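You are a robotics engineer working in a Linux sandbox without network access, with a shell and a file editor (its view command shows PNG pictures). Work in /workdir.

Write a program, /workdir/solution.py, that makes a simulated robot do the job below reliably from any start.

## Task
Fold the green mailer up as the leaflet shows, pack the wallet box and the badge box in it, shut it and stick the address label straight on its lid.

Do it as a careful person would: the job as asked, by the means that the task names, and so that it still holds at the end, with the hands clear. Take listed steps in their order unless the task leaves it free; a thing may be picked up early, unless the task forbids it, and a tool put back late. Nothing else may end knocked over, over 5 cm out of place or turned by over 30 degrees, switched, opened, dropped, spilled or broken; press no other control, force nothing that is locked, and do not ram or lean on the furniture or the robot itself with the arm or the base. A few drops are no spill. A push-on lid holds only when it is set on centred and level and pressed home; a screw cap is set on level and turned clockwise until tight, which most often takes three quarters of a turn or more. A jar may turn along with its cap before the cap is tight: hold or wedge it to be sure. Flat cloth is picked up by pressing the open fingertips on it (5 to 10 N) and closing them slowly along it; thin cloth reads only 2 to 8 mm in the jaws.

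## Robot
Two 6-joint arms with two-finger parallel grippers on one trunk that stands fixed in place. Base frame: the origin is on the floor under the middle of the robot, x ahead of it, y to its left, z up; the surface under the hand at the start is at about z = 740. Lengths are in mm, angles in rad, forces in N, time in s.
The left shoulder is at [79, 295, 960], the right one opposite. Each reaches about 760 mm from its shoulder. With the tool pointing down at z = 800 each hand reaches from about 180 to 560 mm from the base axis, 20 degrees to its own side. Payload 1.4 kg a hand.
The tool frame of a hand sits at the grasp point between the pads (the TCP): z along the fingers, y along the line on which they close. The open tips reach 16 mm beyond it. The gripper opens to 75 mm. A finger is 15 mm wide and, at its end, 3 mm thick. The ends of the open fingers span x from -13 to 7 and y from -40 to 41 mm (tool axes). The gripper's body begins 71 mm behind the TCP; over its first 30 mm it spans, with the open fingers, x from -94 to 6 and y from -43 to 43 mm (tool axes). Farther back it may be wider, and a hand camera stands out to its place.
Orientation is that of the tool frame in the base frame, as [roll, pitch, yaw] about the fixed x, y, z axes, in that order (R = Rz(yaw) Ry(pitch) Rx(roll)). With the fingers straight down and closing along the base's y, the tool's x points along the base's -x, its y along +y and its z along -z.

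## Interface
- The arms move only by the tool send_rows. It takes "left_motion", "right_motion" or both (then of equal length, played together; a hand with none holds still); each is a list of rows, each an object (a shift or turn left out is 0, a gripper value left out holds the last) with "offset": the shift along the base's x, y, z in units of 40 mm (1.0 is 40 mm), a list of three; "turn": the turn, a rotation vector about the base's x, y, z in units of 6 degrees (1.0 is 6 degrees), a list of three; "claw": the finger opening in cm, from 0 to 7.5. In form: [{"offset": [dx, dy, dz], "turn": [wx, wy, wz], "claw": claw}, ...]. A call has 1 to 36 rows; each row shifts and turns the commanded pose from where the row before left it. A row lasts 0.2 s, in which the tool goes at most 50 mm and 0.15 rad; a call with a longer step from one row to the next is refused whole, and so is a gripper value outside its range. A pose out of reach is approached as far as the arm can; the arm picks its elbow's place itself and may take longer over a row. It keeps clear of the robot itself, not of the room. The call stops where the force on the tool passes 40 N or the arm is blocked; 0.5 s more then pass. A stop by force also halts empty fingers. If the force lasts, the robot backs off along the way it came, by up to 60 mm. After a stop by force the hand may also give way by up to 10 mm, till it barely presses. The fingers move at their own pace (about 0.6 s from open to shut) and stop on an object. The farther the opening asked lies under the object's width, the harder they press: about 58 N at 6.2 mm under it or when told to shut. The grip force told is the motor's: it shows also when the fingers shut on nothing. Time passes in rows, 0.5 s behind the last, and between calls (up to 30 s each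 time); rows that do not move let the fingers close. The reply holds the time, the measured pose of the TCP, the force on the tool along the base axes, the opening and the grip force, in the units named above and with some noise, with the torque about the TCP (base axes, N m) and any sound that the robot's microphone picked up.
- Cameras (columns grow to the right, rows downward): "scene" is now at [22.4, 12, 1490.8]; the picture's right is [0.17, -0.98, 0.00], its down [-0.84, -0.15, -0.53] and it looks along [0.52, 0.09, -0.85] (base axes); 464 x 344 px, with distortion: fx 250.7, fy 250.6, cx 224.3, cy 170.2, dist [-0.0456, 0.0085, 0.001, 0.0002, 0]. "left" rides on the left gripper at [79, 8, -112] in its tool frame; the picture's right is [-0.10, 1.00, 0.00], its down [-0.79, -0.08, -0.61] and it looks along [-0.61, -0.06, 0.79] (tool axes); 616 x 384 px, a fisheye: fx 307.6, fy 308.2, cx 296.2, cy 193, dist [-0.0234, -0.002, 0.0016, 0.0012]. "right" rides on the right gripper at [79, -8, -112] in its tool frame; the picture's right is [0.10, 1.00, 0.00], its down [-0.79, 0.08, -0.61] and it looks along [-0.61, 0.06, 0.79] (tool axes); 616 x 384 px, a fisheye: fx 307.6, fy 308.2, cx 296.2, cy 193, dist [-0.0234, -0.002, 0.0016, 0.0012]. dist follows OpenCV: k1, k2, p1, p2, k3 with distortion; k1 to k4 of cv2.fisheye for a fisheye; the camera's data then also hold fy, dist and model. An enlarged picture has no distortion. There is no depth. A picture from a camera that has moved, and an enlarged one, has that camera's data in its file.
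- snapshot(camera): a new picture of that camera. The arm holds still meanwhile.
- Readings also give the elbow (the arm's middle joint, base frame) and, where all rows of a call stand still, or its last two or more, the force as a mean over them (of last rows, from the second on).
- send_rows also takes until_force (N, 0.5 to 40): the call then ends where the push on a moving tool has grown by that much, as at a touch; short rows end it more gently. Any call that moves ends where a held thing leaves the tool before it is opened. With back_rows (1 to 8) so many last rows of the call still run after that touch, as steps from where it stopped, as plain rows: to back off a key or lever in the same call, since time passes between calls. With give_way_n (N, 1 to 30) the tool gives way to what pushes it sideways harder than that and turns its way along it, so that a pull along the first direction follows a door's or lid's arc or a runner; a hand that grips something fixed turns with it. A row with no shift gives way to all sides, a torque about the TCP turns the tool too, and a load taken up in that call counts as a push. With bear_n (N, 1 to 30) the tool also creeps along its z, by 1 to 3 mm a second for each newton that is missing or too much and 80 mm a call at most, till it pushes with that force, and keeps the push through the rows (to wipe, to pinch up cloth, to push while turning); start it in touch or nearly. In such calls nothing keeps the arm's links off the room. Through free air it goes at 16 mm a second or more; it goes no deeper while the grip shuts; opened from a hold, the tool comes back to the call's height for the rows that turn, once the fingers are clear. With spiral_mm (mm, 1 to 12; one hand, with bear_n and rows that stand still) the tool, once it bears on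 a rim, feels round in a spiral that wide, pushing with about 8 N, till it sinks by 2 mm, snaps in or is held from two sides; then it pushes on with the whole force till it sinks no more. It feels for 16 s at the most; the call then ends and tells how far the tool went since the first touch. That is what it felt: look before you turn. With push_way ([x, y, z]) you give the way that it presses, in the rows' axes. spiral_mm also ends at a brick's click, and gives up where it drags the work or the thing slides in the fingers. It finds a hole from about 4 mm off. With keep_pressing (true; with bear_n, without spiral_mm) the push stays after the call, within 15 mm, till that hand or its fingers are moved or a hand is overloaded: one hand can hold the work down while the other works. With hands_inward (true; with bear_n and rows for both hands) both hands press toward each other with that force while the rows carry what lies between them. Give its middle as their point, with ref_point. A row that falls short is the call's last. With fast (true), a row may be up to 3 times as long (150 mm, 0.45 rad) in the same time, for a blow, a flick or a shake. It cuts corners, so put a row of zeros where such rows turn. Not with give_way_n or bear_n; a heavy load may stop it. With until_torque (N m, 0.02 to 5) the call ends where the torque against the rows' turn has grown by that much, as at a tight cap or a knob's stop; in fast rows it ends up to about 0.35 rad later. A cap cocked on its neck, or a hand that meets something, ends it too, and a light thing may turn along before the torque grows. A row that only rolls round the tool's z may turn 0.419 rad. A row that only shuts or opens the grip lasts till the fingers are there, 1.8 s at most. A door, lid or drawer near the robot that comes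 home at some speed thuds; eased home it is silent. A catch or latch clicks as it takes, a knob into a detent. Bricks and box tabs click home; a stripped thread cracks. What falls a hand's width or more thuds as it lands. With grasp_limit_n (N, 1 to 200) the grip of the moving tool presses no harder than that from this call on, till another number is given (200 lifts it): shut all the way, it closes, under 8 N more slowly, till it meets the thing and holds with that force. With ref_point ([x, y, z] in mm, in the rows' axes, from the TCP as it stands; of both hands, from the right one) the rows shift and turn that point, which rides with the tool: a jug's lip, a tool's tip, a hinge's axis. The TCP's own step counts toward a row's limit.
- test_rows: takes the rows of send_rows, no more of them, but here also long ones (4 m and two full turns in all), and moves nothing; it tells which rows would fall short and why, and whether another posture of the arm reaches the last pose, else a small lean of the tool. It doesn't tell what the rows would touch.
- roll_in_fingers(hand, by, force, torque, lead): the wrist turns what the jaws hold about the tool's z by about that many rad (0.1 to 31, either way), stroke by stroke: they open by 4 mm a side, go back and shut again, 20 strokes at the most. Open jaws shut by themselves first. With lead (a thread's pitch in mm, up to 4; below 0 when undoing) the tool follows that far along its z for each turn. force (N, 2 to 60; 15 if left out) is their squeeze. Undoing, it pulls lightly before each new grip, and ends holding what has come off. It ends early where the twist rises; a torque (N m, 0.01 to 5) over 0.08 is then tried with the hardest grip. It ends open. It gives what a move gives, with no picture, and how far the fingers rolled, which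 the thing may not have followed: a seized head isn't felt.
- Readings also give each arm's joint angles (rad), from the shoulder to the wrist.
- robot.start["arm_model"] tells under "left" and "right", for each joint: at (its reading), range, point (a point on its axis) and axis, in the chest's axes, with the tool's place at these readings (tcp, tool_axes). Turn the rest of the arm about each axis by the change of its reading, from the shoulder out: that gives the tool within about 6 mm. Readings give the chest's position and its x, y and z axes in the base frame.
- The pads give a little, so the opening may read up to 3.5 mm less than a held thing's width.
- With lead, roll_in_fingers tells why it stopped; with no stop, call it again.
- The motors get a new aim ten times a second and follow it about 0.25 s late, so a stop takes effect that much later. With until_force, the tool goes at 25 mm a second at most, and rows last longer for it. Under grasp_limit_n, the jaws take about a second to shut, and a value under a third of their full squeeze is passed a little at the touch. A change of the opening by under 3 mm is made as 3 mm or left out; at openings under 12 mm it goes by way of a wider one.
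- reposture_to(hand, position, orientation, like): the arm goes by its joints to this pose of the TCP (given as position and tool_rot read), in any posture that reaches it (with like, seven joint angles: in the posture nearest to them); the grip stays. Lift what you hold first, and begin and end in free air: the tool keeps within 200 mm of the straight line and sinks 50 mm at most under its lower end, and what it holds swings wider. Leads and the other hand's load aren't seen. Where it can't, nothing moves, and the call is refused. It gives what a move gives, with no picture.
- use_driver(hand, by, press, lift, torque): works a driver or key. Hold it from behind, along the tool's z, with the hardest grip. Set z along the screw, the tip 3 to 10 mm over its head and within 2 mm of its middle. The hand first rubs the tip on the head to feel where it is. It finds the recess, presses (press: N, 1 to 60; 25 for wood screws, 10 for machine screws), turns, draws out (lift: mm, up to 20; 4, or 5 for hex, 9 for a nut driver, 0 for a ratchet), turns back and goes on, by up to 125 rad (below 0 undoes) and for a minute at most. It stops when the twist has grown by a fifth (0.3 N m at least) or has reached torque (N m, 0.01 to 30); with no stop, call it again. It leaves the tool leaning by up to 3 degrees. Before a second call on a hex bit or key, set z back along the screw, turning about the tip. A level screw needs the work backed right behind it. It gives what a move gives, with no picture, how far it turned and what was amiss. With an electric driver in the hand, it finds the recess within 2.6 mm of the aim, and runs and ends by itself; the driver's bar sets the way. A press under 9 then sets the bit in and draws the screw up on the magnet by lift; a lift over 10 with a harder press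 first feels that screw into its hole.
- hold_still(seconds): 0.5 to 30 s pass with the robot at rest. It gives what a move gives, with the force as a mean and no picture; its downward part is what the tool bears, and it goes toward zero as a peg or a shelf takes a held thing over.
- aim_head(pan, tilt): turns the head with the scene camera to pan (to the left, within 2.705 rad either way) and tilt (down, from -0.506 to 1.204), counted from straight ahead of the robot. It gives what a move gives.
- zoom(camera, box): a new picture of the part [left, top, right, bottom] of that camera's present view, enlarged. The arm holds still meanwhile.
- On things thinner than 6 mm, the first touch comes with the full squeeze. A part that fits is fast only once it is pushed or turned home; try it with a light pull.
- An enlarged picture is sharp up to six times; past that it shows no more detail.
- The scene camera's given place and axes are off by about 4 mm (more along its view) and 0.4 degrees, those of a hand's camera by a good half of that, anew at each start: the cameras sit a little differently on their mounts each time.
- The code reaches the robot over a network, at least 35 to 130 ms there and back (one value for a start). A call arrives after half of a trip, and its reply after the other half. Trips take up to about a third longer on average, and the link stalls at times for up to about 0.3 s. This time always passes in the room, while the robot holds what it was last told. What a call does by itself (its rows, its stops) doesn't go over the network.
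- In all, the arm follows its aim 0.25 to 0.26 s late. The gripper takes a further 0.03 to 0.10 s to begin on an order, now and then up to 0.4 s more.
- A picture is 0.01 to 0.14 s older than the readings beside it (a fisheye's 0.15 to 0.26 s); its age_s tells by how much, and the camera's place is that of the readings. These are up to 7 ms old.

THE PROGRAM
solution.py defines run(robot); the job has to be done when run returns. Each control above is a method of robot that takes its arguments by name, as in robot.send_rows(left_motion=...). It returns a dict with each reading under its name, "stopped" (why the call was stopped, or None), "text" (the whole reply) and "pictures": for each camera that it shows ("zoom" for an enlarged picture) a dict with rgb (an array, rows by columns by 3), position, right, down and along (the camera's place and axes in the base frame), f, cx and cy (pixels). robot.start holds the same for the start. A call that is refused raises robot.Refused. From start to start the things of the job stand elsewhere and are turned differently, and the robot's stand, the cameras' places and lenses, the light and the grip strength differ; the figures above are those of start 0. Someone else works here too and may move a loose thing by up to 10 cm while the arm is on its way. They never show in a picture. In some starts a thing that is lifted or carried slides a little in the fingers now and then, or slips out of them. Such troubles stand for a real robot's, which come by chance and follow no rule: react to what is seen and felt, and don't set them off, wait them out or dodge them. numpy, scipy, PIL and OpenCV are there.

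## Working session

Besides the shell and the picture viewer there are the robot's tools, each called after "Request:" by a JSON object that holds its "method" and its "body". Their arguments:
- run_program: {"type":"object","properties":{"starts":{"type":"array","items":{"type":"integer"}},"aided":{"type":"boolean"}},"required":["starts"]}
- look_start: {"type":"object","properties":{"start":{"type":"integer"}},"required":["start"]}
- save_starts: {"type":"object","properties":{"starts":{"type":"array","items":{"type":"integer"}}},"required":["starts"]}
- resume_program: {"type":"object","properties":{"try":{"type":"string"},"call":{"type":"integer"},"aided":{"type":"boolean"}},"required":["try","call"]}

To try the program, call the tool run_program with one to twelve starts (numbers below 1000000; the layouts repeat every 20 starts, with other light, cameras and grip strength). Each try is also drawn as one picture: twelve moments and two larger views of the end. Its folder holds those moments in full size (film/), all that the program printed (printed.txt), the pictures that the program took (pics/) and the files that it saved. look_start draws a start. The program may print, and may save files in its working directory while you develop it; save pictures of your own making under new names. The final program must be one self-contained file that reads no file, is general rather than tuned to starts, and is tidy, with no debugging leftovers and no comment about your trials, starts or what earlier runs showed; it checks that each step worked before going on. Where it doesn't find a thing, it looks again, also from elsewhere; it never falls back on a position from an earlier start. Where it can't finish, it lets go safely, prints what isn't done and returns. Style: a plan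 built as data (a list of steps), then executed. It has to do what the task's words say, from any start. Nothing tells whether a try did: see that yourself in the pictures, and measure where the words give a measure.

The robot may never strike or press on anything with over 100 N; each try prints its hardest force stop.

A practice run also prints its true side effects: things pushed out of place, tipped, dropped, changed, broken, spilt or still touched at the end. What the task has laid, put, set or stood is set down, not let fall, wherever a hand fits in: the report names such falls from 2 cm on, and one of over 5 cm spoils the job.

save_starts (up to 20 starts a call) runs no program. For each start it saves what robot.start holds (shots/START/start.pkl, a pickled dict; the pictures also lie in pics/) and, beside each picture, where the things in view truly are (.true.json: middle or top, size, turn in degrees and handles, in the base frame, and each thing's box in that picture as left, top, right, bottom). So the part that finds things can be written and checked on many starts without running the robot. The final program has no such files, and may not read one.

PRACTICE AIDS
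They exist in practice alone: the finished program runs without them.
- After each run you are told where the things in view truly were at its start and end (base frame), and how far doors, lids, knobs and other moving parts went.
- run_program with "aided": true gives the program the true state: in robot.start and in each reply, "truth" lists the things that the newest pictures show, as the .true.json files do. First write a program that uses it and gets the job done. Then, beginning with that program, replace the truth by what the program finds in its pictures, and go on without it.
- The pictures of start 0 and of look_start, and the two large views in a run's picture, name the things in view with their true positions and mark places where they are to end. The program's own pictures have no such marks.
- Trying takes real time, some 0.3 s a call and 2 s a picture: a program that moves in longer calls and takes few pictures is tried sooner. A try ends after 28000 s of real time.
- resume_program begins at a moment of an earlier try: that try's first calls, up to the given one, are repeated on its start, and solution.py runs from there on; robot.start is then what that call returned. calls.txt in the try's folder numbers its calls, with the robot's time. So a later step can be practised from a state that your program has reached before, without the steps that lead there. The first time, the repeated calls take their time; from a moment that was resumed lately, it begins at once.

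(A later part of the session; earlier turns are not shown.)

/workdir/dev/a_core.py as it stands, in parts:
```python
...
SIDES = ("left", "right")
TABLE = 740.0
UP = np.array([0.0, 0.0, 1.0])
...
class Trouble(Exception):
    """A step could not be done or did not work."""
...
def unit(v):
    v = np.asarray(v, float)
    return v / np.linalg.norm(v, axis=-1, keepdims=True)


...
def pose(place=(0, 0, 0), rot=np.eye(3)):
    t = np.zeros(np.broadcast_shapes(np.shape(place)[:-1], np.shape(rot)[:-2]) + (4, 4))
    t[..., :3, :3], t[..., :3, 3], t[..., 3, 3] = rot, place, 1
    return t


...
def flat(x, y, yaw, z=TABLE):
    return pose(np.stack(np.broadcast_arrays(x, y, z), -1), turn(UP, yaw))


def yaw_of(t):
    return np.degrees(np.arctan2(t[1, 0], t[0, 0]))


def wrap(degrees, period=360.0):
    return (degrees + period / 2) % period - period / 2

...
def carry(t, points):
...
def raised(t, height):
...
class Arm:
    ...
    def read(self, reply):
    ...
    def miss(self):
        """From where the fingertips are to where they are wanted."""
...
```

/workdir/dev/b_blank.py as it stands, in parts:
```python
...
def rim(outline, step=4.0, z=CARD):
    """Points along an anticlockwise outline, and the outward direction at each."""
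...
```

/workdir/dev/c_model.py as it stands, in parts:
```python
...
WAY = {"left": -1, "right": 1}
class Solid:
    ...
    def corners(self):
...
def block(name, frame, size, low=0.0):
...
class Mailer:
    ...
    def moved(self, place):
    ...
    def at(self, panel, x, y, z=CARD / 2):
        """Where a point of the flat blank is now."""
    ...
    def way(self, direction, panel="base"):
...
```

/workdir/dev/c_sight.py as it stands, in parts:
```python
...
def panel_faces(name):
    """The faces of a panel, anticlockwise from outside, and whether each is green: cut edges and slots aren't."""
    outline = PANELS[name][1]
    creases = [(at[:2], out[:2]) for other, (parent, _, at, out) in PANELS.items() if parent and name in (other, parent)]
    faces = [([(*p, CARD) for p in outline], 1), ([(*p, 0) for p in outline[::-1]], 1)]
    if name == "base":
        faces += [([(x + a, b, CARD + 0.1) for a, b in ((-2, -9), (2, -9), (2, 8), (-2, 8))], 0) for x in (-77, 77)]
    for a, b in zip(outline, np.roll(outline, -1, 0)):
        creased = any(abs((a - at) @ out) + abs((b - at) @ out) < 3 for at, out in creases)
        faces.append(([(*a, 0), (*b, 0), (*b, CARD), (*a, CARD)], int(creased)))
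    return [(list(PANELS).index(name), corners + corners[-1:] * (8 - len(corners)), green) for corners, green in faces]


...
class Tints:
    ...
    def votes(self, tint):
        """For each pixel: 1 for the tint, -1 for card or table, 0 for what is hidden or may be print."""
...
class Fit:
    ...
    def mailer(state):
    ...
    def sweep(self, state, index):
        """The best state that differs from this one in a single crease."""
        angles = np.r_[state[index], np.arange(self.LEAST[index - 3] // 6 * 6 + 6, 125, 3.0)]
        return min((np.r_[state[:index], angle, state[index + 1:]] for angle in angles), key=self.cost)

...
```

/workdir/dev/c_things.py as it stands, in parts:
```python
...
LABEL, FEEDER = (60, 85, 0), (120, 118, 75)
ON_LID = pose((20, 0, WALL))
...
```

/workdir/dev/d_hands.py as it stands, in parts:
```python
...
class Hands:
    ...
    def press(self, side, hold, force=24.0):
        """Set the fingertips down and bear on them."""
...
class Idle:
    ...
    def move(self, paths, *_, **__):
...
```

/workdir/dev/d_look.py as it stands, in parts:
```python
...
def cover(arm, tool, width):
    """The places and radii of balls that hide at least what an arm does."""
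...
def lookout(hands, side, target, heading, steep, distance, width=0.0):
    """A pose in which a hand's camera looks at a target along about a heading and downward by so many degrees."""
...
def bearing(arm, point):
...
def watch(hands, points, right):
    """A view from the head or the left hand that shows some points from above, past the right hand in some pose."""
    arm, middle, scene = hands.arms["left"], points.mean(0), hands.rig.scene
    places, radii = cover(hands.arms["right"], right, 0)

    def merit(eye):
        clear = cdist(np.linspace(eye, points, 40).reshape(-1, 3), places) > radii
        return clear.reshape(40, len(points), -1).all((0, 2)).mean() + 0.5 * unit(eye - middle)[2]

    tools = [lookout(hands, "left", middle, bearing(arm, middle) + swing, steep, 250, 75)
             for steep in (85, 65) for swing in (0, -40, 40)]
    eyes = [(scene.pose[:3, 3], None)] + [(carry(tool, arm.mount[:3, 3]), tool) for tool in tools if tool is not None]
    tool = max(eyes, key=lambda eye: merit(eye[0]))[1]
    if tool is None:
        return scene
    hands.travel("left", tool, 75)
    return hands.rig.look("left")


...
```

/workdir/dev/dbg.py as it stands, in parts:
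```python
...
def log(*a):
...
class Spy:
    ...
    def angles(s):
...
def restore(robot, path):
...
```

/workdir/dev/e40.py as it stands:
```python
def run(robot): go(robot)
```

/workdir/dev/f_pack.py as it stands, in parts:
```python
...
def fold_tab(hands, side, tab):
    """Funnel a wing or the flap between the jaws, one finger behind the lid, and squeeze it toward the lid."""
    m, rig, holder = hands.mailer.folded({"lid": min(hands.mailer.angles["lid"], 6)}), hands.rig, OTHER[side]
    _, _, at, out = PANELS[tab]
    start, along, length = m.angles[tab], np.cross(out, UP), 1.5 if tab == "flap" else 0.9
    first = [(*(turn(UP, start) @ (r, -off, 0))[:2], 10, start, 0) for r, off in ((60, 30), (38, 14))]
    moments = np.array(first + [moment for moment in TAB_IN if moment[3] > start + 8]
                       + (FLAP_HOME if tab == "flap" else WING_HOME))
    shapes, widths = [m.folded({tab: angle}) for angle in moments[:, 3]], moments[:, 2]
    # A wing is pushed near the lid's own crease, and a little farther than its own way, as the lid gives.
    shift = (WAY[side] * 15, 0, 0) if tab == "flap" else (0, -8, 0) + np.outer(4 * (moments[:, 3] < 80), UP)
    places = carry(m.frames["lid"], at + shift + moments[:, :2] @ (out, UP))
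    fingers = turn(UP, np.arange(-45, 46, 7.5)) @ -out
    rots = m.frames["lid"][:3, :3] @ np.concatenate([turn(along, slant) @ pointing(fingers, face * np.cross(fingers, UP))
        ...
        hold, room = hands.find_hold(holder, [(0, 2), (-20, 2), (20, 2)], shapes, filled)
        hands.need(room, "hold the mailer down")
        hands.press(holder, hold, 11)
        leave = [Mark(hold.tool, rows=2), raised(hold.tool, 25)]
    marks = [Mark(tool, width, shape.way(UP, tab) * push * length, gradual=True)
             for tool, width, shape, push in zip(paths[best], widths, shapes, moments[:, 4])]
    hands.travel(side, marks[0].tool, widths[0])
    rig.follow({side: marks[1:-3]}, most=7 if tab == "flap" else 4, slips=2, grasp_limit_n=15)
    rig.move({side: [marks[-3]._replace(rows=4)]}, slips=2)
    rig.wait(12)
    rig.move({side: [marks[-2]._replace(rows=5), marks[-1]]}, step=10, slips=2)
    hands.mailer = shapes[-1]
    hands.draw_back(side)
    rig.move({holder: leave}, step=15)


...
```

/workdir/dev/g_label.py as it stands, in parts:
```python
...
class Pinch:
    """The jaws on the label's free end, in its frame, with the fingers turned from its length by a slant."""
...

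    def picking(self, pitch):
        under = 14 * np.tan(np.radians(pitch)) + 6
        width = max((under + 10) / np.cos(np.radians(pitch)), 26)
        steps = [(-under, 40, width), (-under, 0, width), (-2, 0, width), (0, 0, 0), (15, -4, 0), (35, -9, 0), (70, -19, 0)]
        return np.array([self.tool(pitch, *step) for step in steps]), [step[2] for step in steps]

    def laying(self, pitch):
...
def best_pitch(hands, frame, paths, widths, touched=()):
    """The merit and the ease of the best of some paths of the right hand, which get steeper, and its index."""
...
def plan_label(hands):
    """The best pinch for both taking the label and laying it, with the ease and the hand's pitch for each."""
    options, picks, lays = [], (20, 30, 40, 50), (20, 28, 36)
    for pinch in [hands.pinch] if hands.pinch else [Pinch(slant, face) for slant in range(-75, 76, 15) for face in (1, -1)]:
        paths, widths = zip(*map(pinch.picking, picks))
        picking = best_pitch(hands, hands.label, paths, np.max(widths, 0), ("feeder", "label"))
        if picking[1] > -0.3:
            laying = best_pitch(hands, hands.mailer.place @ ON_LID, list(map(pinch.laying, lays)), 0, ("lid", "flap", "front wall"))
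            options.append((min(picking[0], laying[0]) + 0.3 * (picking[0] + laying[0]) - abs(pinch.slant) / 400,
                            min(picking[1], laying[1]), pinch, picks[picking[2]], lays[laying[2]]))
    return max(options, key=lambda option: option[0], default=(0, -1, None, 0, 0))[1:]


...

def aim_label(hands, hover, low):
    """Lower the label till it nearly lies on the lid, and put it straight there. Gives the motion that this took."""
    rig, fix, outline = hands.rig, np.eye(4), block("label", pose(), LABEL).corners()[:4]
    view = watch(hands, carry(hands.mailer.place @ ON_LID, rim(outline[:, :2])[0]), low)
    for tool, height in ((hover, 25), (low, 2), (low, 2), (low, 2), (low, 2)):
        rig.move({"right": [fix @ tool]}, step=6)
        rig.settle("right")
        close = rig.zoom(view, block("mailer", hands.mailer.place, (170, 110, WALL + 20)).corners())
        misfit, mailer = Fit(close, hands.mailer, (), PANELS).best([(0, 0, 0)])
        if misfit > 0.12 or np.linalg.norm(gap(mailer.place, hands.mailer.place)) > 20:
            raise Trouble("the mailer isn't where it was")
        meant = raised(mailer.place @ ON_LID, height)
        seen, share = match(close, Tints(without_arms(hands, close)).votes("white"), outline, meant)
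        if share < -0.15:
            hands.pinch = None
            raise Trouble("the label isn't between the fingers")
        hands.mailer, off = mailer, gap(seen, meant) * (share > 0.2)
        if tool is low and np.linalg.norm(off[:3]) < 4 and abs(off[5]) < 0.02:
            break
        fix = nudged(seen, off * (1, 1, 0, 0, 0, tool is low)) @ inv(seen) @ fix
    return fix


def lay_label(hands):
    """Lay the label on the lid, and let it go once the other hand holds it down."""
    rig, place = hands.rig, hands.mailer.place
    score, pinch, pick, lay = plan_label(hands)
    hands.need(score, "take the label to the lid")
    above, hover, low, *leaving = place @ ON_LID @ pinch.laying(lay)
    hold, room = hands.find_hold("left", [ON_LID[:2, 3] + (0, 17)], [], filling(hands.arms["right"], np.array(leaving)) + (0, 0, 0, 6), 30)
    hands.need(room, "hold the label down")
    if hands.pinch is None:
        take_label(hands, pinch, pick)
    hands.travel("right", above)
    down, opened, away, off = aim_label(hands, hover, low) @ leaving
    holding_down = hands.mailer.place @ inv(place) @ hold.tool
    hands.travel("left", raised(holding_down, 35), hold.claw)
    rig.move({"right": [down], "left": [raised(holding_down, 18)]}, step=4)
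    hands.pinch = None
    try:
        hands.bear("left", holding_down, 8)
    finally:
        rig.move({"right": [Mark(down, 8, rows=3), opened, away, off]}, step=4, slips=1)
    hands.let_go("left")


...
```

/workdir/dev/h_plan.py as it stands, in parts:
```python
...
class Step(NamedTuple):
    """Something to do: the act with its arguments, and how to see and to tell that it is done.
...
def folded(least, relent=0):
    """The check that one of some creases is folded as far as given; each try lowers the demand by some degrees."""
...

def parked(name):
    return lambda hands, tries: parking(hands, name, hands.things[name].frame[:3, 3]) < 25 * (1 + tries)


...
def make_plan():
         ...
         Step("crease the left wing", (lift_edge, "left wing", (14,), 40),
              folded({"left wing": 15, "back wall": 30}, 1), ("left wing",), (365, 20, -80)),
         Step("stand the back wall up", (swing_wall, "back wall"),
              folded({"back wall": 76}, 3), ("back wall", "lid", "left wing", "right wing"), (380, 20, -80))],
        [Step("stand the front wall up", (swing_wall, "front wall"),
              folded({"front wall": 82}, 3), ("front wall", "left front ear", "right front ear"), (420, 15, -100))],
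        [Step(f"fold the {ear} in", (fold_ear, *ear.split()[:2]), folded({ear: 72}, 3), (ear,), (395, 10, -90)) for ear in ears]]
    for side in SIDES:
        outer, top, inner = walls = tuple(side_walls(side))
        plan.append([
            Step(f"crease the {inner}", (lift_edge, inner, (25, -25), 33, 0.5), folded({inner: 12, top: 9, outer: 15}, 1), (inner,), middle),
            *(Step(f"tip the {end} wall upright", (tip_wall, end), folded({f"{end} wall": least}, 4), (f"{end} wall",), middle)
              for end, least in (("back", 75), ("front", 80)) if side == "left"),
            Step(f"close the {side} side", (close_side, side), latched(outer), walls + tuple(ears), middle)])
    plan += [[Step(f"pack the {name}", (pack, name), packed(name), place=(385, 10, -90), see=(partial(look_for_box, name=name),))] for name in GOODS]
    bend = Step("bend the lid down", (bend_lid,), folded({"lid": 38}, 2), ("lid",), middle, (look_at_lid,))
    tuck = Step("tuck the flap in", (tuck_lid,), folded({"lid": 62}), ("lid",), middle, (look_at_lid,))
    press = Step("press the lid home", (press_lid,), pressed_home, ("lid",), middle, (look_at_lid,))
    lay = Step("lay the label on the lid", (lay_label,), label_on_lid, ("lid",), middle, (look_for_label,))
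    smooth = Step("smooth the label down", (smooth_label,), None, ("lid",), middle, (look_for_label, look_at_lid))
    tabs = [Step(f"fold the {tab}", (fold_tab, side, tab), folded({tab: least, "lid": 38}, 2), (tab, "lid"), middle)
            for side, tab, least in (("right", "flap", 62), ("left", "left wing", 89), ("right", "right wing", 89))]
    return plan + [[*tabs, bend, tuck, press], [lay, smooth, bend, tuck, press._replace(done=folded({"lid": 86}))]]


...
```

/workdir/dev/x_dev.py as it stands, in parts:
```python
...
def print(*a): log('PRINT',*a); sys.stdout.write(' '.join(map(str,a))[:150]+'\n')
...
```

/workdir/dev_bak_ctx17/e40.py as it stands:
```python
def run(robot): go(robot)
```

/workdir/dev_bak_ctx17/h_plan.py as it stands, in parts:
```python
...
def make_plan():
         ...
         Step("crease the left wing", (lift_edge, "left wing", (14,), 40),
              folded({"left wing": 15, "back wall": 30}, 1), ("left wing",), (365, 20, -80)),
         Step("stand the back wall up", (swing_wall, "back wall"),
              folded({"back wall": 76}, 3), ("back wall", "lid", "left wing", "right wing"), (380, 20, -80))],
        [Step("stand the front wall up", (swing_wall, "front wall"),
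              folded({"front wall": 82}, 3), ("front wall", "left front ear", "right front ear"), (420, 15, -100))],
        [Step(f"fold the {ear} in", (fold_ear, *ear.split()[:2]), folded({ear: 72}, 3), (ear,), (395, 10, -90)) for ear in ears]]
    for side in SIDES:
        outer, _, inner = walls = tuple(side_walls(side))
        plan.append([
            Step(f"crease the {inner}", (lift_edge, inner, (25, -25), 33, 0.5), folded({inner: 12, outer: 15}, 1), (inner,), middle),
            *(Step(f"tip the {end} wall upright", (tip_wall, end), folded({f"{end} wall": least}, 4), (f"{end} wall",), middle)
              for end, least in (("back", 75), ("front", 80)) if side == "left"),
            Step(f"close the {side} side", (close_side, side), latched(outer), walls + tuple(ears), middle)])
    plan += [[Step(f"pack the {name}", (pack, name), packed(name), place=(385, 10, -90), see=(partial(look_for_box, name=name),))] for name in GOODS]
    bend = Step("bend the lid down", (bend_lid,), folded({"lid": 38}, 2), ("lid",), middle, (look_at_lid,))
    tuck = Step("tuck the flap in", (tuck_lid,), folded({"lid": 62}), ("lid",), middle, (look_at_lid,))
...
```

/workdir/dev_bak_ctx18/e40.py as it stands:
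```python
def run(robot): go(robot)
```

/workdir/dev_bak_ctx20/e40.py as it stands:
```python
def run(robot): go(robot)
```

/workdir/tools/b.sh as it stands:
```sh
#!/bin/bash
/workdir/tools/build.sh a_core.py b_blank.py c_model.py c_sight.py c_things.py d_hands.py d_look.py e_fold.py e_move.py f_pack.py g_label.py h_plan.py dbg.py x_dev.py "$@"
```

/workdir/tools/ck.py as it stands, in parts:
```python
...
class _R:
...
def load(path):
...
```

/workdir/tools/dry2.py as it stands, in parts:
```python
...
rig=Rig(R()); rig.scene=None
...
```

View /tmp/m.png

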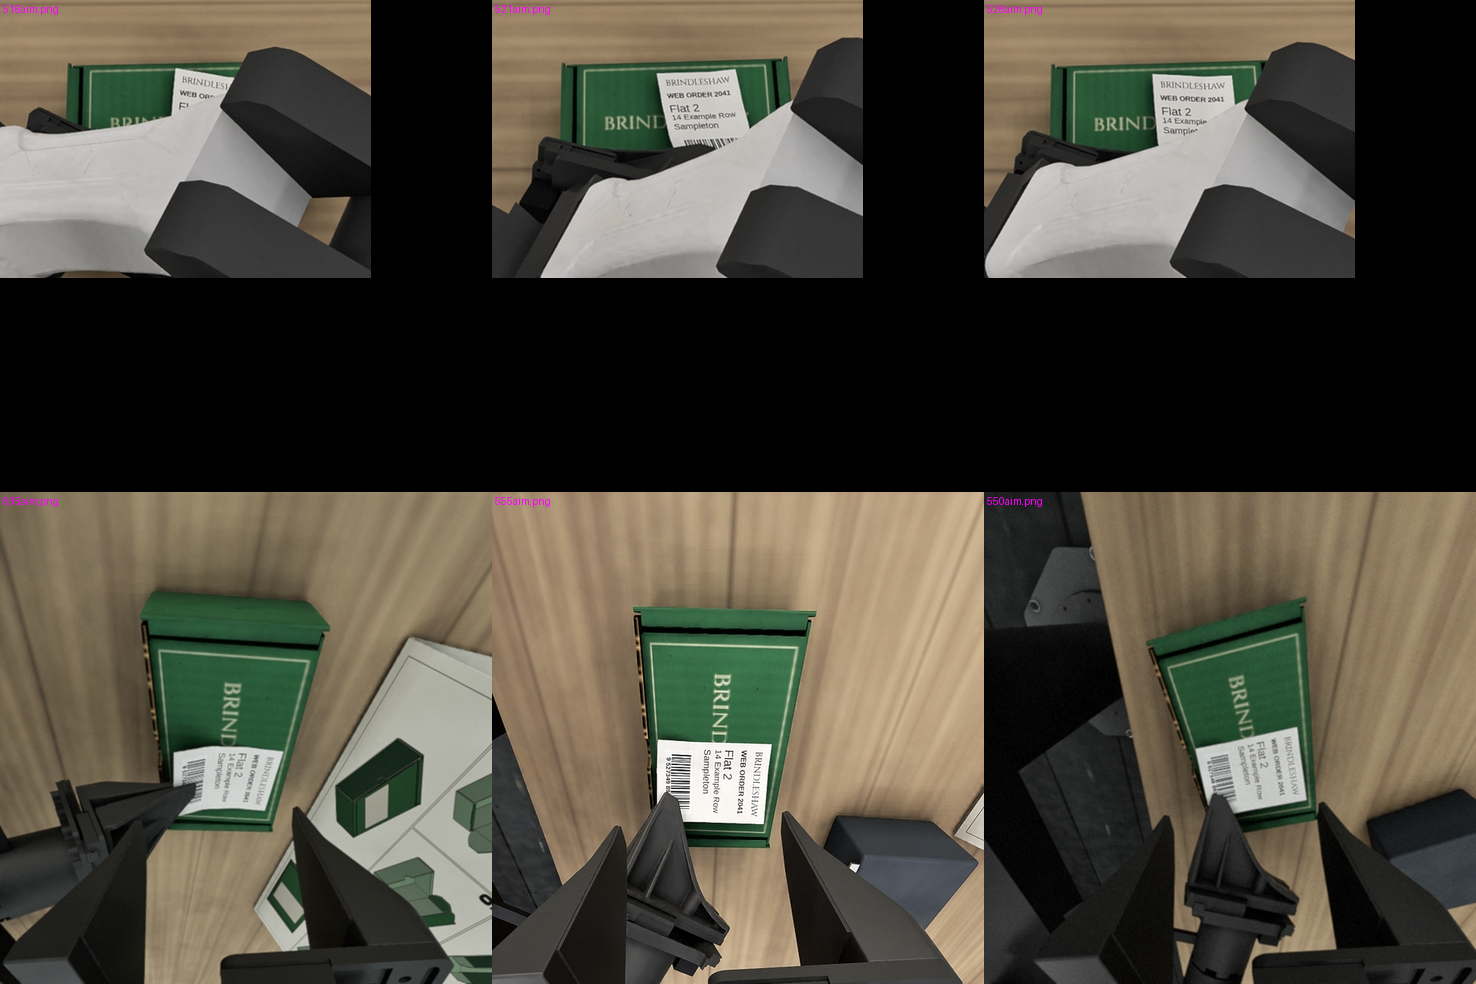

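```bash
cd /workdir; python3 - <<'E'
def edit(p,*pairs):
    t=open(p).read()
    for a,b in pairs:
        assert t.count(a)==1,(p,a,t.count(a))
        t=t.replace(a,b)
    open(p,'w').write(t)
edit('dev/f_pack.py',
('''    start, along, length = m.angles[tab], np.cross(out, UP), 1.5 if tab == "flap" else 0.9
''','''    along, length = np.cross(out, UP), 1.5 if tab == "flap" else 0.9
    start = min(m.angles[tab], 35) if tab == "flap" else m.angles[tab]
'''),
('''    rig.move({side: [marks[-3]._replace(rows=4)]}, slips=2)
''','''    if abs(hands.arms[side].miss() @ m.way(UP, "lid")) > 18:
        raise Trouble(f"the fingertip has slid off the {tab}")
    rig.move({side: [marks[-3]._replace(rows=4)]}, slips=2)
'''))
edit('dev/c_sight.py',
('and whether each is green: cut edges and slots aren\'t."""','and how green each is: cut edges are pale, and slots dark."""'),
('int(creased)))','1 if creased else 0.3))'),
('* 6 + 6, 125, 3.0)','* 6 + 6, 110, 3.0)'))
edit('dev/h_plan.py',
('''def parked(name):''','''def edge_lifted(side):
    """The check that a finger can get under a side's outer edge, or that its wall is up already."""
    def check(hands, tries):
        height = hands.mailer.at(f"{side} inner wall", WAY[side] * 206, 0)[2] - TABLE
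        return height >= 10 - 3.5 * tries or hands.mailer.angles[f"{side} outer wall"] >= 15
    return check


def parked(name):'''),
('''(25, -25), 33, 0.5), folded({inner: 12, top: 9, outer: 15}, 1), (inner,), middle),''','''(25, -25), 30, 0.5), edge_lifted(side), (inner,), middle),'''),
('''        outer, top, inner = walls''','''        outer, _, inner = walls'''),
('''    tabs = [Step(f"fold the {tab}", (fold_tab, side, tab), folded({tab: least, "lid": 38}, 2), (tab, "lid"), middle)
            for side, tab, least in (("right", "flap", 62), ("left", "left wing", 89), ("right", "right wing", 89))]
    return plan + [[*tabs, bend, tuck, press], [lay, smooth, bend, tuck, press._replace(done=folded({"lid": 86}))]]
''','''    refold = Step("fold the flap again", (refold_flap,), folded({"flap": 64, "lid": 62}, 3), ("lid",), middle, (look_at_lid,))
    tabs = [Step(f"fold the {tab}", (fold_tab, side, tab), done, (tab, "lid"), middle) for side, tab, done in (
        ("right", "flap", None), ("right", "flap", folded({"flap": 26, "lid": 38})),
        *((side, f"{side} wing", folded({f"{side} wing": 89, "lid": 38}, 2)) for side in SIDES))]
    return plan + [[*tabs, bend, refold, tuck, press], [lay, smooth, bend, tuck, press._replace(done=folded({"lid": 86}))]]
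'''))
edit('dev/g_label.py',
('''    def picking(self, pitch):''','''    def outline(self, pitch, height):
        """The label's edge as it hangs from the jaws at a height: along the fingers, and flat where it has come down."""
        points, slope = np.array([(x, y, 0) for x in (-30, 30) for y in np.linspace(-42.5, 42.5, 5)]), np.radians(0.8 * pitch)
        aloft = np.minimum((points - self.point) @ self.along, height / np.sin(slope))
        return points + np.outer(aloft * (np.cos(slope) - 1), self.along) + np.outer(height - aloft * np.sin(slope), UP)

    def picking(self, pitch):'''))
E
cat tools/ck.py; grep -n "== .* lay the label" runs/112_start611/log.txt; sed -n '/^def lay_label/,/^def smooth/p' dev/g_label.py | head -3
```

```text
# offline look at a checkpoint: python3 tools/ck.py RUN_startK/NNN 'code'
import sys
_a=sys.argv[1:]; sys.argv=[0,'']
exec(open('/workdir/tools/dry2.py').read())
class _R:
    start=st; calls=0; Refused=Exception
def load(path):
    global rig
    import __main__
    d=restore(_R(),path); rig=d["rig"]; [setattr(a,"shunned",[]) for a in rig.arms.values()]; return d['hands']
h=load(_a[0]); exec(_a[1])
391:== 500 lay the label on the lid t1725 cpu231
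def lay_label(hands):
    """Lay the label on the lid, and let it go once the other hand holds it down."""
    rig, place = hands.rig, hands.mailer.place
```

```bash
cd /workdir; tools/b.sh e40.py; cat > /tmp/w.py <<'E'
import re,glob
for d in sorted(glob.glob('/workdir/runs/11[012]_start*')):
    t=open(d+'/log.txt').read(); A=re.findall(r'  AIM (\d+) (\w+) .*?seen \[(.*?)\] (\S+) true \[(.*?)\] (\S+) (\d+) \d+ M .*?\] \S+ \[(.*?)\] (\S+)',t)
    if not A: continue
    c=re.findall(r'== (\d+) lay the label',t)[-1]
    h=restore(_R(),d.split('runs/')[1]+f'/{int(c):03d}')['hands']; [setattr(a,"shunned",[]) for a in h.arms.values()]
    a=A[0]; h.mailer=h.mailer.moved(flat(*map(float,a[7].split()),float(a[8])))
    sc,pinch,pick,lay=plan_label(h)
    above,hover,low,*_=h.mailer.place@ON_LID@pinch.laying(lay)
    h.arms['right'].aim=above; h.arms['right'].width=0
    points=carry(h.mailer.place@ON_LID,rim(block("label",pose(),LABEL).corners()[:4,:2])[0]); middle=points.mean(0)
    places,radii=cover(h.arms['right'],low,0)
    def clear(eye): return (cdist(np.linspace(eye,points,40).reshape(-1,3),places)>radii).reshape(40,len(points),-1).all((0,2)).mean()
    out=[]
    for dist in(250,330):
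      for steep in(85,65,50):
        for swing in(0,-40,40,-80):
            tool=lookout(h,'left',middle,bearing(h.arms['left'],middle)+swing,steep,dist,75)
            if tool is not None:
                e=carry(tool,h.arms['left'].mount[:3,3]); out.append((round(clear(e)+.5*unit(e-middle)[2],2),round(clear(e),2),dist,steep,swing))
    e=h.rig.scene.pose[:3,3]
    old=[o for o in out if o[2]==250 and o[3]>60 and o[4]>-50]
    print(d[-3:],a[1],'slant',pinch.slant,'head',round(clear(e)+.5*unit(e-middle)[2],2),round(clear(e),2),'old',[tuple(map(float,o)) for o in sorted(old)[-1:]],'new',[tuple(map(float,o)) for o in sorted(out)[-2:]],flush=True)
E
python3 tools/ck.py 112_start611/500 "$(cat /tmp/w.py)"
```

```text
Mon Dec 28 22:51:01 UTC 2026
500 left slant 60 head 1.32 0.88 old [(1.33, 0.89, 250.0, 85.0, 0.0)] new [(1.34, 0.9, 330.0, 85.0, 0.0), (1.35, 0.88, 250.0, 85.0, -80.0)]
501 left slant 60 head 1.32 0.88 old [(1.33, 0.88, 250.0, 65.0, -40.0)] new [(1.34, 0.9, 330.0, 85.0, 0.0), (1.35, 0.88, 250.0, 85.0, -80.0)]
504 scene slant -30 head 0.7 0.26 old [] new [(0.76, 0.6, 330.0, 50.0, -40.0)]
510 scene slant -30 head 0.8 0.36 old [] new [(0.45, 0.29, 330.0, 50.0, -40.0)]
511 left slant -15 head 0.99 0.56 old [] new [(1.26, 0.86, 250.0, 65.0, -80.0), (1.26, 0.88, 250.0, 50.0, -80.0)]
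513 scene slant 75 head 1.34 0.89 old [(1.34, 0.92, 250.0, 65.0, 0.0)] new [(1.34, 0.92, 250.0, 65.0, 0.0), (1.38, 0.9, 250.0, 85.0, -80.0)]
514 scene slant 30 head 1.27 0.85 old [(1.27, 0.88, 250.0, 65.0, -40.0)] new [(1.3, 0.88, 250.0, 65.0, -80.0), (1.32, 0.88, 250.0, 85.0, -80.0)]
516 left slant 75 head 1.31 0.88 old [(1.37, 0.92, 250.0, 65.0, -40.0)] new [(1.37, 0.92, 250.0, 65.0, -40.0), (1.38, 0.9, 250.0, 85.0, -80.0)]
518 left slant 75 head 1.34 0.89 old [(1.34, 0.92, 250.0, 65.0, 0.0)] new [(1.34, 0.92, 250.0, 65.0, 0.0), (1.38, 0.9, 250.0, 85.0, -80.0)]
602 left slant 15 head 1.26 0.83 old [(1.29, 0.86, 250.0, 65.0, -40.0)] new [(1.32, 0.88, 250.0, 65.0, -80.0), (1.33, 0.89, 250.0, 85.0, -80.0)]
605 left slant 75 head 1.31 0.88 old [(1.37, 0.92, 250.0, 65.0, -40.0)] new [(1.37, 0.92, 250.0, 65.0, -40.0), (1.38, 0.9, 250.0, 85.0, -80.0)]
606 scene slant -15 head 1.0 0.57 old [] new [(1.19, 0.79, 330.0, 65.0, 0.0), (1.22, 0.83, 330.0, 50.0, -40.0)]
607 left slant 60 head 1.32 0.88 old [(1.33, 0.9, 250.0, 65.0, -40.0)] new [(1.33, 0.89, 250.0, 85.0, -40.0), (1.33, 0.9, 250.0, 65.0, -40.0)]
608 left slant 60 head 1.32 0.88 old [(1.33, 0.88, 250.0, 65.0, -40.0)] new [(1.34, 0.9, 330.0, 85.0, 0.0), (1.35, 0.88, 250.0, 85.0, -80.0)]
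611 scene slant -30 head 0.83 0.39 old [] new [(0.58, 0.42, 330.0, 50.0, -40.0)]
```

```bash
cd /workdir; cat dev/e_move.py; cat > /tmp/w2.py <<'E'
for p in ('112_start611/500',)+tuple(d.split('runs/')[1]+'/%03d'%int(re.findall(r'== (\d+) lay the label',open(d+'/log.txt').read())[0]) for d in glob.glob('/workdir/runs/111_start504')+glob.glob('/workdir/runs/111_start510')+glob.glob('/workdir/runs/112_start606')):
    h=load(p); print(p,h.label[:2,3].round(),round(yaw_of(h.label)))
    for slant in range(-75,76,15):
        r=[]
        for face in(1,-1):
            pinch=Pinch(slant,face); paths,widths=zip(*map(pinch.picking,(20,30,40,50)))
            m,s,i=best_pitch(h,h.label,paths,np.max(widths,0),("feeder","label")); r.append((round(float(s),2),20+10*int(i)))
        if max(r)[0]>-0.3: print('  ',slant,r)
E
python3 tools/ck.py 112_start611/500 "import re,glob
$(cat /tmp/w2.py)"
```

```text
# ---------------------------------------------------------------- sliding things about

UPRIGHT = ROTATIONS[ROTATIONS[:, 2, 2] < -0.6]


def between(start, goal, count):
    return np.array([nudged(start, gap(start, goal) * t) for t in np.linspace(0, 1, count)])


def pull(hands, paths, force):
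    """Bear on something with the fingertips of one hand or both, and draw it along their paths."""
    for side, path in paths.items():
        hands.press(side, Mark(path[0], 0), force)
    marks = {side: [Mark(b, force=0.4 * force * unit(b[:3, 3] - a[:3, 3] + 1e-6) - force * UP) for a, b in zip(path, path[1:])]
             for side, path in paths.items()}
    hands.rig.move(marks, step=8)
    hands.rig.follow({side: path[-1:] for side, path in marks.items()}, every_way=True)
    for side in paths:
        hands.let_go(side)


def tow(hands, shapes):
    """Slide the mailer by a latched wall, if a hand can pinch one all the way. Tells whether it did."""
    closed = [side for side in SIDES if f"{side} outer wall" in hands.latched]
    walls = [((WAY[side] * 78, y, 40), 90, closed_side(side)) for side in closed for y in (-5, -22)]
    walls += [((x, -50, 40), 0, ("front wall",)) for x in (-35, 35) if len(closed) == 2]
    rots = np.concatenate([turn((0, 1, 0), np.arange(-50, 51, 10)) @ pointing(face=(face, 0, 0)) for face in (1, -1)])
    options = []
    for side, (spot, yaw, touched) in product(SIDES, walls):
        paths = np.array([shape.place for shape in shapes]) @ holding(turn(UP, yaw) @ rots, TIP, spot)[:, None]
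        paths = np.concatenate([raised(paths[:, :1], 40), paths, raised(paths[:, -1:], 40)], 1)
        scores = hands.rate(side, paths, 36, shapes[:1] + shapes + shapes[-1:], touched)
        merits = np.minimum(scores, 1) - 0.3 * rots[:, 2, 2] - 0.01 * len(options)
        options.append((merits.max(), scores[merits.argmax()], side, paths[merits.argmax()]))
    _, score, side, (above, grasp, *path, off) = max(options, key=lambda option: option[0])
    if score < 0.4:
        return False
    hands.draw_back(OTHER[side])
    hands.travel(side, above, 36)
    hands.rig.move({side: [grasp, Mark(grasp, 0, rows=7), *path, Mark(path[-1], rows=2), Mark(path[-1], 36, rows=4), off]},
                   step=11, slips=1, grasp_limit_n=12)
    return True


def drag_holds(hands, side, shapes):
    """The paths of poses in which a hand can bear on its side of the mailer as that slides, and their merits."""
    wall = hands.mailer.angles[f"{side} outer wall"]
    if wall > 80 and hands.floor < WALL:
        paths = np.stack([on_wall_top(shape, side) for shape in shapes], 1)
        return paths, -np.linspace(0, 0.2, len(paths))
    paths = np.concatenate([np.stack([hand_on(UPRIGHT, shape.at("base", WAY[side] * x, y, hands.floor)) for shape in shapes], 1)
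                            for x in ((60,) if wall > 10 else (115, 60)) for y in (-25, 25)])
    return paths, -np.linspace(0, 0.2, len(paths)) - paths[:, 0, 2, 2]


def drag(hands, goal):
    """Slide the mailer to a pose: by a wall, or else with a hand on each side of it."""
    shapes, paths = [hands.mailer.moved(place) for place in between(hands.mailer.place, goal, 4)], {}
    if not (hands.latched and hands.floor < WALL and tow(hands, shapes)):
        for side in SIDES:
            options, merits = drag_holds(hands, side, shapes)
            touched = closed_side(side) if hands.mailer.angles[f"{side} outer wall"] > 80 else ()
            other = filling(hands.arms["left"], paths["left"]) if paths else None
            scores = hands.rate(side, options, 0, shapes, touched, other)
            best = (np.minimum(scores, 1) + merits).argmax()
            hands.need(scores[best], "slide the mailer")
            paths[side] = options[best]
        pull(hands, paths, 8)
    hands.mailer = shapes[-1]


def clearance(hands, spots):
    """For some spots (x, y, yaw): how far the mailer would lie from the things around it, and its base from the table's edge."""
    own = np.vstack([np.linspace(solid.corners(), np.roll(solid.corners(), 1, 0), 4)[1:].reshape(-1, 3)
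                     for solid in hands.mailer.moved(np.eye(4)).solids()])
    own = np.unique(np.maximum(own, (-np.inf, -np.inf, 9)).round(), axis=0)
    places = flat(*np.moveaxis(spots, -1, 0))
    points, base = carry(places, own), carry(places, block("base", pose(), (166, 103, 0)).corners())
    gaps = [solid.distance(points).min(-1) for solid in [*hands.things.values(), ROBOT[0]]]
    return np.min(gaps + [base[..., 0].min(-1) - hands.near], 0)


def first_leg(hands, start, goal, corners):
    """Where to slide the mailer first: to the goal, or to a corner by which it gets there without meeting anything."""
    corners = np.vstack([goal, corners[np.linalg.norm((corners - start) * (1, 1, 3), axis=1) > 35]])
    routes = np.concatenate([np.linspace(start, corners, 7, axis=1)[:, 1:], np.linspace(corners, goal, 7, axis=1)[:, 1:]], 1)
    legs = np.linalg.norm(np.diff(routes, axis=1, prepend=np.broadcast_to(start, (len(routes), 1, 3))) * (1, 1, 3), axis=-1)
    costs = (legs * (1 + 0.05 * (14 - clearance(hands, routes)).clip(0) ** 2)).sum(1)
    return corners[(costs + 40 * (np.arange(len(costs)) > 0)).argmin()]


def make_room(hands, best, act, *args):
    """Unless a step has room where the mailer lies, slide that toward a place near the step's best one where it has."""
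    place, scale = hands.mailer.place, (45, 60, 20)
    here = np.r_[place[:2, 3], best[2] + wrap(yaw_of(place) - best[2])]
    room = Rehearsal(hands, place).room_for(act, *args) - (clearance(hands, here) < -5)
    if room > 0.5:
        return False
    spots = best + np.array(list(product(range(-120, 61, 15), range(-80, 201, 20), range(-30, 41, 5))), float)
    costs = np.linalg.norm((spots - best) / scale, axis=1) + 0.3 * (16 - clearance(hands, spots)).clip(0)
    goal = None
    for count in range(220):
        spot = spots[costs.argmin()]
        found = Rehearsal(hands, flat(*spot)).room_for(act, *args)
        if found > max(room + 0.1, ENOUGH):
            corner = first_leg(hands, here, spot, spots[::11])
            stops = (flat(*stop) for stop in (corner, (here + corner) / 2))
            stop = next((stop for stop in stops if Rehearsal(hands, place).room_for(drag, stop) > ENOUGH), None)
            if stop is not None:
                goal, room = stop, found
        if room > np.interp(count, (0, 25, 150), (0.75, 0.3, ENOUGH)):
            break
        costs += 2.5 * np.exp(-1.5 * np.linalg.norm((spots - spot) / scale, axis=1) ** 2)
    if goal is not None:
        drag(hands, goal)
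    return goal is not None


def parking(hands, name, places):
    """How badly a box would lie at some places: it belongs well left of the work, in easy reach and by itself."""
    x, y = places[..., 0], places[..., 1]
    faults = [min(390, hands.left - 65) - y, y - hands.left + 50, max(hands.near + 55, 310) - x, y - 110 - x, x - 500, y - 470]
    faults += [85 - hands.things[other].distance(places) for other in GOODS if other != name and other in hands.things]
    return np.clip(faults, 0, None).sum(0)


def park(hands, name):
    """Slide a box off the blank and out of the way."""
    box = hands.things[name]
    start = box.frame[:3, 3]
    goals = np.array([(x, y, TABLE) for x in range(240, 541, 15) for y in range(300, 521, 15)], float)
    tracks = np.linspace(start, goals, 12, axis=1)[:, 2:]
    others = [solid.distance(tracks) for other, solid in hands.things.items() if other != name]
    blank = np.min([solid.distance(tracks) for solid in hands.mailer.solids()], 0)
    lying = min(solid.distance(start) for solid in hands.mailer.solids())
    bumps = (50 - np.min(others, 0)).clip(0).max(1) + (min(lying, 50) - blank).clip(0).max(1)
    goal = goals[(parking(hands, name, goals) + bumps + 0.15 * np.linalg.norm(goals - start, axis=1)).argmin()]
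    options = np.stack([hand_on(UPRIGHT, top + box.high * UP) for top in np.linspace(start, goal, 3)], 1)
    scores = hands.rate("left", np.concatenate([raised(options[:, :1], 25), options], 1), 0, touched=(name,))
    best = (np.minimum(scores, 1) - 0.5 * options[:, 0, 2, 2]).argmax()
    hands.need(scores[best], f"slide the {name} aside")
    come_over(hands, name, raised(options[best, 0], 25), 0)
    hold, room = hands.find_hold("right", [(x, 0) for x in (40, 110, 170)], [], filling(hands.arms["left"], options[best]), 66)
    if lying < 40 and room > ENOUGH:
        hands.press("right", hold)
    pull(hands, {"left": options[best]}, 6)
    hands.things[name] = block(name, pose(goal - start) @ box.frame, GOODS[name])
112_start611/500 [ 560. -385.] -121
   -45 [(1.5, 20), (-4.83, 50)]
   -30 [(1.5, 20), (-2.42, 20)]
   -15 [(1.5, 20), (0.11, 20)]
   0 [(1.5, 20), (0.9, 20)]
   15 [(0.97, 20), (1.5, 30)]
   30 [(1.5, 30), (0.98, 20)]
   45 [(0.86, 20), (1.5, 20)]
   60 [(0.05, 20), (1.5, 20)]
   75 [(-2.53, 20), (1.45, 20)]
111_start504/682 [ 366. -332.] -119
   -75 [(1.12, 50), (-0.18, 30)]
   -60 [(1.01, 30), (-0.26, 20)]
   -45 [(1.5, 30), (-1.93, 20)]
   -30 [(0.78, 40), (-4.78, 50)]
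   -15 [(0.9, 50), (-2.34, 50)]
   0 [(0.85, 50), (-0.37, 50)]
   15 [(0.12, 50), (-0.5, 50)]
   30 [(-0.46, 50), (-0.07, 50)]
   45 [(-0.52, 50), (0.74, 50)]
   60 [(-1.74, 50), (0.58, 50)]
   75 [(-4.25, 50), (0.59, 50)]
111_start510/481 [ 540. -339.] -79
   -75 [(1.45, 20), (-3.79, 50)]
   -60 [(1.5, 20), (-0.99, 20)]
   -45 [(1.5, 20), (0.88, 20)]
   -30 [(1.06, 20), (1.31, 30)]
   -15 [(1.48, 30), (1.5, 30)]
   0 [(1.37, 30), (1.35, 20)]
   15 [(0.64, 20), (1.5, 20)]
   30 [(-1.46, 20), (1.5, 20)]
   45 [(-4.17, 50), (1.5, 20)]
   60 [(-3.39, 20), (1.04, 40)]
112_start606/528 [ 496. -290.] -106
   -75 [(-0.07, 50), (-1.54, 30)]
   -60 [(1.08, 40), (-2.44, 20)]
   -45 [(0.96, 40), (-4.7, 50)]
   -30 [(1.3, 40), (-2.56, 20)]
   -15 [(1.12, 30), (0.2, 20)]
   0 [(0.87, 20), (1.06, 40)]
   15 [(1.32, 40), (1.12, 40)]
   30 [(0.98, 40), (1.12, 30)]
   45 [(0.45, 30), (1.5, 20)]
   60 [(-1.14, 20), (1.5, 20)]
   75 [(-3.79, 50), (1.45, 20)]
```

```bash
cd /workdir; cat > tools/ed.py <<'E'
def edit(p,*pairs):
    p='/workdir/dev/'+p
    t=open(p).read()
    for a,b in pairs:
        assert t.count(a)==1,(p,a,t.count(a))
        t=t.replace(a,b)
    open(p,'w').write(t)
E
python3 - <<'E'
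import sys; sys.path.insert(0,'/workdir/tools')
from ed import edit
edit('g_label.py',
('''    """The best pinch for both taking the label and laying it, with the ease and the hand's pitch for each."""
''','''    """The best pinch for both taking the label and laying it, with the ease and the hand's pitch for each.

    The hand should come to the lid from the right: from the left, its arm would hide the label."""
'''),
('''            options.append((min(picking[0], laying[0]) + 0.3 * (picking[0] + laying[0]) - abs(pinch.slant) / 400,
                            min(picking[1], laying[1]), pinch, picks[picking[2]], lays[laying[2]]))
''','''            sight = max(wrap(yaw_of(hands.mailer.place) + 90 + pinch.slant) + 45, 8) / 75
            options.append((min(picking[0], laying[0], sight) + 0.3 * (picking[0] + laying[0]) - abs(pinch.slant) / 400,
                            min(picking[1], laying[1], sight), pinch, picks[picking[2]], lays[laying[2]]))
'''),
('''def aim_label(hands, hover, low):''','''def aim_label(hands, hover, low, hanging):'''),
('''    for tool, height in ((hover, 25), (low, 2), (low, 2), (low, 2), (low, 2)):
''','''    for tool, shape in [(hover, outline + 25 * UP)] + [(low, hanging)] * 4:
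'''),
('''        meant = raised(mailer.place @ ON_LID, height)
''','''        meant = mailer.place @ ON_LID
'''),
('''votes("white"), outline, meant)''','''votes("white"), shape, meant)'''),
('''aim_label(hands, hover, low) @ leaving''','''aim_label(hands, hover, low, pinch.outline(lay, 11)) @ leaving'''))
edit('d_look.py',
('''    tools = [lookout(hands, "left", middle, bearing(arm, middle) + swing, steep, 250, 75)
             for steep in (85, 65) for swing in (0, -40, 40)]
    eyes = [(scene.pose[:3, 3], None)] + [(carry(tool, arm.mount[:3, 3]), tool) for tool in tools if tool is not None]
    tool = max(eyes, key=lambda eye: merit(eye[0]))[1]
    if tool is None:
        return scene
''','''    tools = [lookout(hands, "left", middle, bearing(arm, middle) + swing, steep, distance, 75)
             for swing, distance, steep in product((0, -40, 40, -80), (250, 330), (85, 65))]
    merits = [-1 if tool is None else merit(carry(tool, arm.mount[:3, 3])) - 0.004 * i for i, tool in enumerate(tools)]
    if max(merits) < merit(scene.pose[:3, 3]) - 0.03:
        return scene
    tool = tools[np.argmax(merits)]
'''))
E
tools/b.sh e40.py; python3 tools/ck.py 112_start611/500 "$(cat /tmp/w.py)" | cut -c1-150; cat tools/mock.py | head -60
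```

```text
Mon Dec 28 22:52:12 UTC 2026
500 left slant 60 head 1.32 0.88 old [(1.33, 0.89, 250.0, 85.0, 0.0)] new [(1.34, 0.9, 330.0, 85.0, 0.0), (1.35, 0.88, 250.0, 85.0, -80.0)]
501 left slant 60 head 1.32 0.88 old [(1.33, 0.88, 250.0, 65.0, -40.0)] new [(1.34, 0.9, 330.0, 85.0, 0.0), (1.35, 0.88, 250.0, 85.0, -80.0)]
504 scene slant 45 head 1.3 0.86 old [(1.33, 0.88, 250.0, 65.0, -40.0)] new [(1.33, 0.88, 250.0, 65.0, -80.0), (1.33, 0.88, 250.0, 65.0, -40.0)]
510 scene slant 30 head 1.24 0.81 old [(1.27, 0.88, 250.0, 65.0, -40.0)] new [(1.29, 0.89, 330.0, 85.0, -80.0), (1.3, 0.88, 250.0, 85.0, -80.0)]
511 left slant 45 head 1.28 0.85 old [(1.31, 0.88, 250.0, 85.0, -40.0)] new [(1.31, 0.88, 250.0, 85.0, -40.0), (1.32, 0.88, 250.0, 65.0, -80.0)]
513 scene slant 75 head 1.34 0.89 old [(1.34, 0.92, 250.0, 65.0, 0.0)] new [(1.34, 0.92, 250.0, 65.0, 0.0), (1.38, 0.9, 250.0, 85.0, -80.0)]
514 scene slant 30 head 1.27 0.85 old [(1.27, 0.88, 250.0, 65.0, -40.0)] new [(1.3, 0.88, 250.0, 65.0, -80.0), (1.32, 0.88, 250.0, 85.0, -80.0)]
516 left slant 75 head 1.31 0.88 old [(1.37, 0.92, 250.0, 65.0, -40.0)] new [(1.37, 0.92, 250.0, 65.0, -40.0), (1.38, 0.9, 250.0, 85.0, -80.0)]
518 left slant 75 head 1.34 0.89 old [(1.34, 0.92, 250.0, 65.0, 0.0)] new [(1.34, 0.92, 250.0, 65.0, 0.0), (1.38, 0.9, 250.0, 85.0, -80.0)]
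602 left slant 15 head 1.26 0.83 old [(1.29, 0.86, 250.0, 65.0, -40.0)] new [(1.32, 0.88, 250.0, 65.0, -80.0), (1.33, 0.89, 250.0, 85.0, -80.0)]
605 left slant 75 head 1.31 0.88 old [(1.37, 0.92, 250.0, 65.0, -40.0)] new [(1.37, 0.92, 250.0, 65.0, -40.0), (1.38, 0.9, 250.0, 85.0, -80.0)]
606 scene slant 60 head 1.3 0.88 old [(1.3, 0.9, 250.0, 65.0, -40.0)] new [(1.31, 0.89, 250.0, 65.0, -80.0), (1.31, 0.89, 250.0, 85.0, -80.0)]
607 left slant 60 head 1.32 0.88 old [(1.33, 0.9, 250.0, 65.0, -40.0)] new [(1.33, 0.89, 250.0, 85.0, -40.0), (1.33, 0.9, 250.0, 65.0, -40.0)]
608 left slant 60 head 1.32 0.88 old [(1.33, 0.88, 250.0, 65.0, -40.0)] new [(1.34, 0.9, 330.0, 85.0, 0.0), (1.35, 0.88, 250.0, 85.0, -80.0)]
611 scene slant 45 head 1.29 0.85 old [(1.3, 0.88, 250.0, 65.0, -40.0)] new [(1.32, 0.88, 250.0, 65.0, -80.0), (1.32, 0.88, 250.0, 85.0, -80.0)]
# fuzz the whole plan against a fake robot: python3 tools/mock.py layout seed
import sys
_a=sys.argv[1:]; sys.argv=[0,'']
exec(open('/workdir/tools/dry2.py').read())
exec(open('/workdir/tools/full.py').read().split('def come_over')[0])
n,seed=int(_a[0]),int(_a[1]); P=float(_a[2]) if len(_a)>2 else 0.01; rng=np.random.default_rng(seed)
def stack():
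    f=sys._getframe(); out={}
    while f: out.setdefault(f.f_code.co_name,f); f=f.f_back
    return out
class Fake:
    class Refused(Exception): pass
    start=st
    def __init__(s):
        s.pose={k:pose(st[k+'_position'],Rotation.from_euler('xyz',st[k+'_tool_rot']).as_matrix()) for k in SIDES}; s.w={k:75. for k in SIDES}
    def reply(s,text='',stopped=None):
        r={'text':text,'stopped':stopped}
        for k in SIDES: r|={k+'_position':s.pose[k][:3,3].tolist(),k+'_tool_rot':Rotation.from_matrix(s.pose[k][:3,:3]).as_euler('xyz').tolist(),k+'_width':s.w[k],k+'_joint angles':[0]*7,k+'_contact_force':[0,0,0]}
        return r
    def send_rows(s,**k):
        json.dumps(k); S=stack(); ms={d:k[d+'_motion'] for d in SIDES if d+'_motion' in k}; N=len(next(iter(ms.values()))); assert 1<=N<=36 and all(len(m)==N for m in ms.values())
        ev=rng.choice(['','stop','short','slip'],p=[1-3*P,P,P,P]); last=int(rng.integers(1,N+1)) if ev else N; who=rng.choice(list(ms))
        for d,m in ms.items():
            for i,r in enumerate(m[:last]):
                step=np.r_[np.multiply(r['offset'],40),np.radians(np.multiply(r['turn'],6))]; assert np.linalg.norm(step[:3])<=50 and np.linalg.norm(step[3:])<=.15
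                if ev=='short' and i==last-1 and d==who: lack=step/2; step=step/2
                s.pose[d]=nudged(s.pose[d],step)
                if 'claw' in r:
                    assert 0<=r['claw']<=7.5+1e-9,r; s.w[d]=r['claw']*10
                    if 'crease' in S and 'way' in S['crease'].f_locals: s.w[d]=max(s.w[d],S['crease'].f_locals['way'].reach+1) if 'travel' not in S else s.w[d]
                    if 'carry_box' in S and 'travel' not in S: s.w[d]=max(s.w[d],S['carry_box'].f_locals['width'])
        if ev=='stop': return s.reply('',f'stopped in row {last} ({who} hand): force')
        if ev=='slip': return s.reply('',f'stopped in row {last} ({who} hand): the held thing left the tool')
        if ev=='short': return s.reply(f"{who} hand out of reach, approached as far as the arm can: row {last} (row {last}: the arm would meet the robot's body; short by {np.linalg.norm(lack[:3]):.1f} mm and {np.linalg.norm(lack[3:]):.3f} rad)")
        return s.reply('a click' if 'roll_wall' in S and S['roll_wall'].f_lineno and 'go' in S and len(S["go"].f_locals["path"] or ())>15 and rng.random()<.5 else '')
    def hold_still(s,seconds): return s.reply()
    def aim_head(s,**k): return s.reply()
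    def reposture_to(s,**k): json.dumps(k); return s.reply()
l=LAY[n]; L,F=feeder(n)
def find_blank(h):
    h.things={'feeder':F,'label':block('label',L,np.add(LABEL,(10,10,4)),low=-6),'leaflet':block('leaflet',flat(max(NEAR[n]+450,l[3]+297+60),l[4],-90),(430,120,290))}
    for k,p in zip(GOODS,(l[6:8],l[8:10])): h.things[k]=block(k,flat(*p,rng.uniform(0,180)),GOODS[k])
    h.mailer=Mailer(flat(*l[3:6])); h.near=NEAR[n]; h.left=LEFT[n]; h.label=L; h.rig.scene=None
nothing=lambda *a,**k:None
calibrate=find_label=find_boxes=look_at_lid=nothing
def come_over(h,n,tool,claw): h.travel('left',tool,claw); return np.eye(4)
def aim_label(h,hover,low): h.rig.move({'right':[hover,low]}); return np.eye(4)
def close_look(h,v,solid,*a): return solid.frame
def look_for_box(h,name):
    if stack()['attempt'].f_locals.get('through',True): h.floor+=18; del h.things[name]
def look(h,before=None,unsure=()):
    a=dict(h.mailer.angles)
    if before is not None:
        S=stack()['attempt'].f_locals
        if S.get('through',True) and 'close' not in S['step'].what: a|=AFTER.get(S['step'].what,{})
    h.mailer=Mailer(h.mailer.place,{k:np.float64(v) for k,v in a.items()})
VERB[0]=False
_log=log
def log(*a):
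    if str(a[0]).startswith(('==','PRINT','  DRAG','Trace')): builtins.print(*a,flush=True)
```

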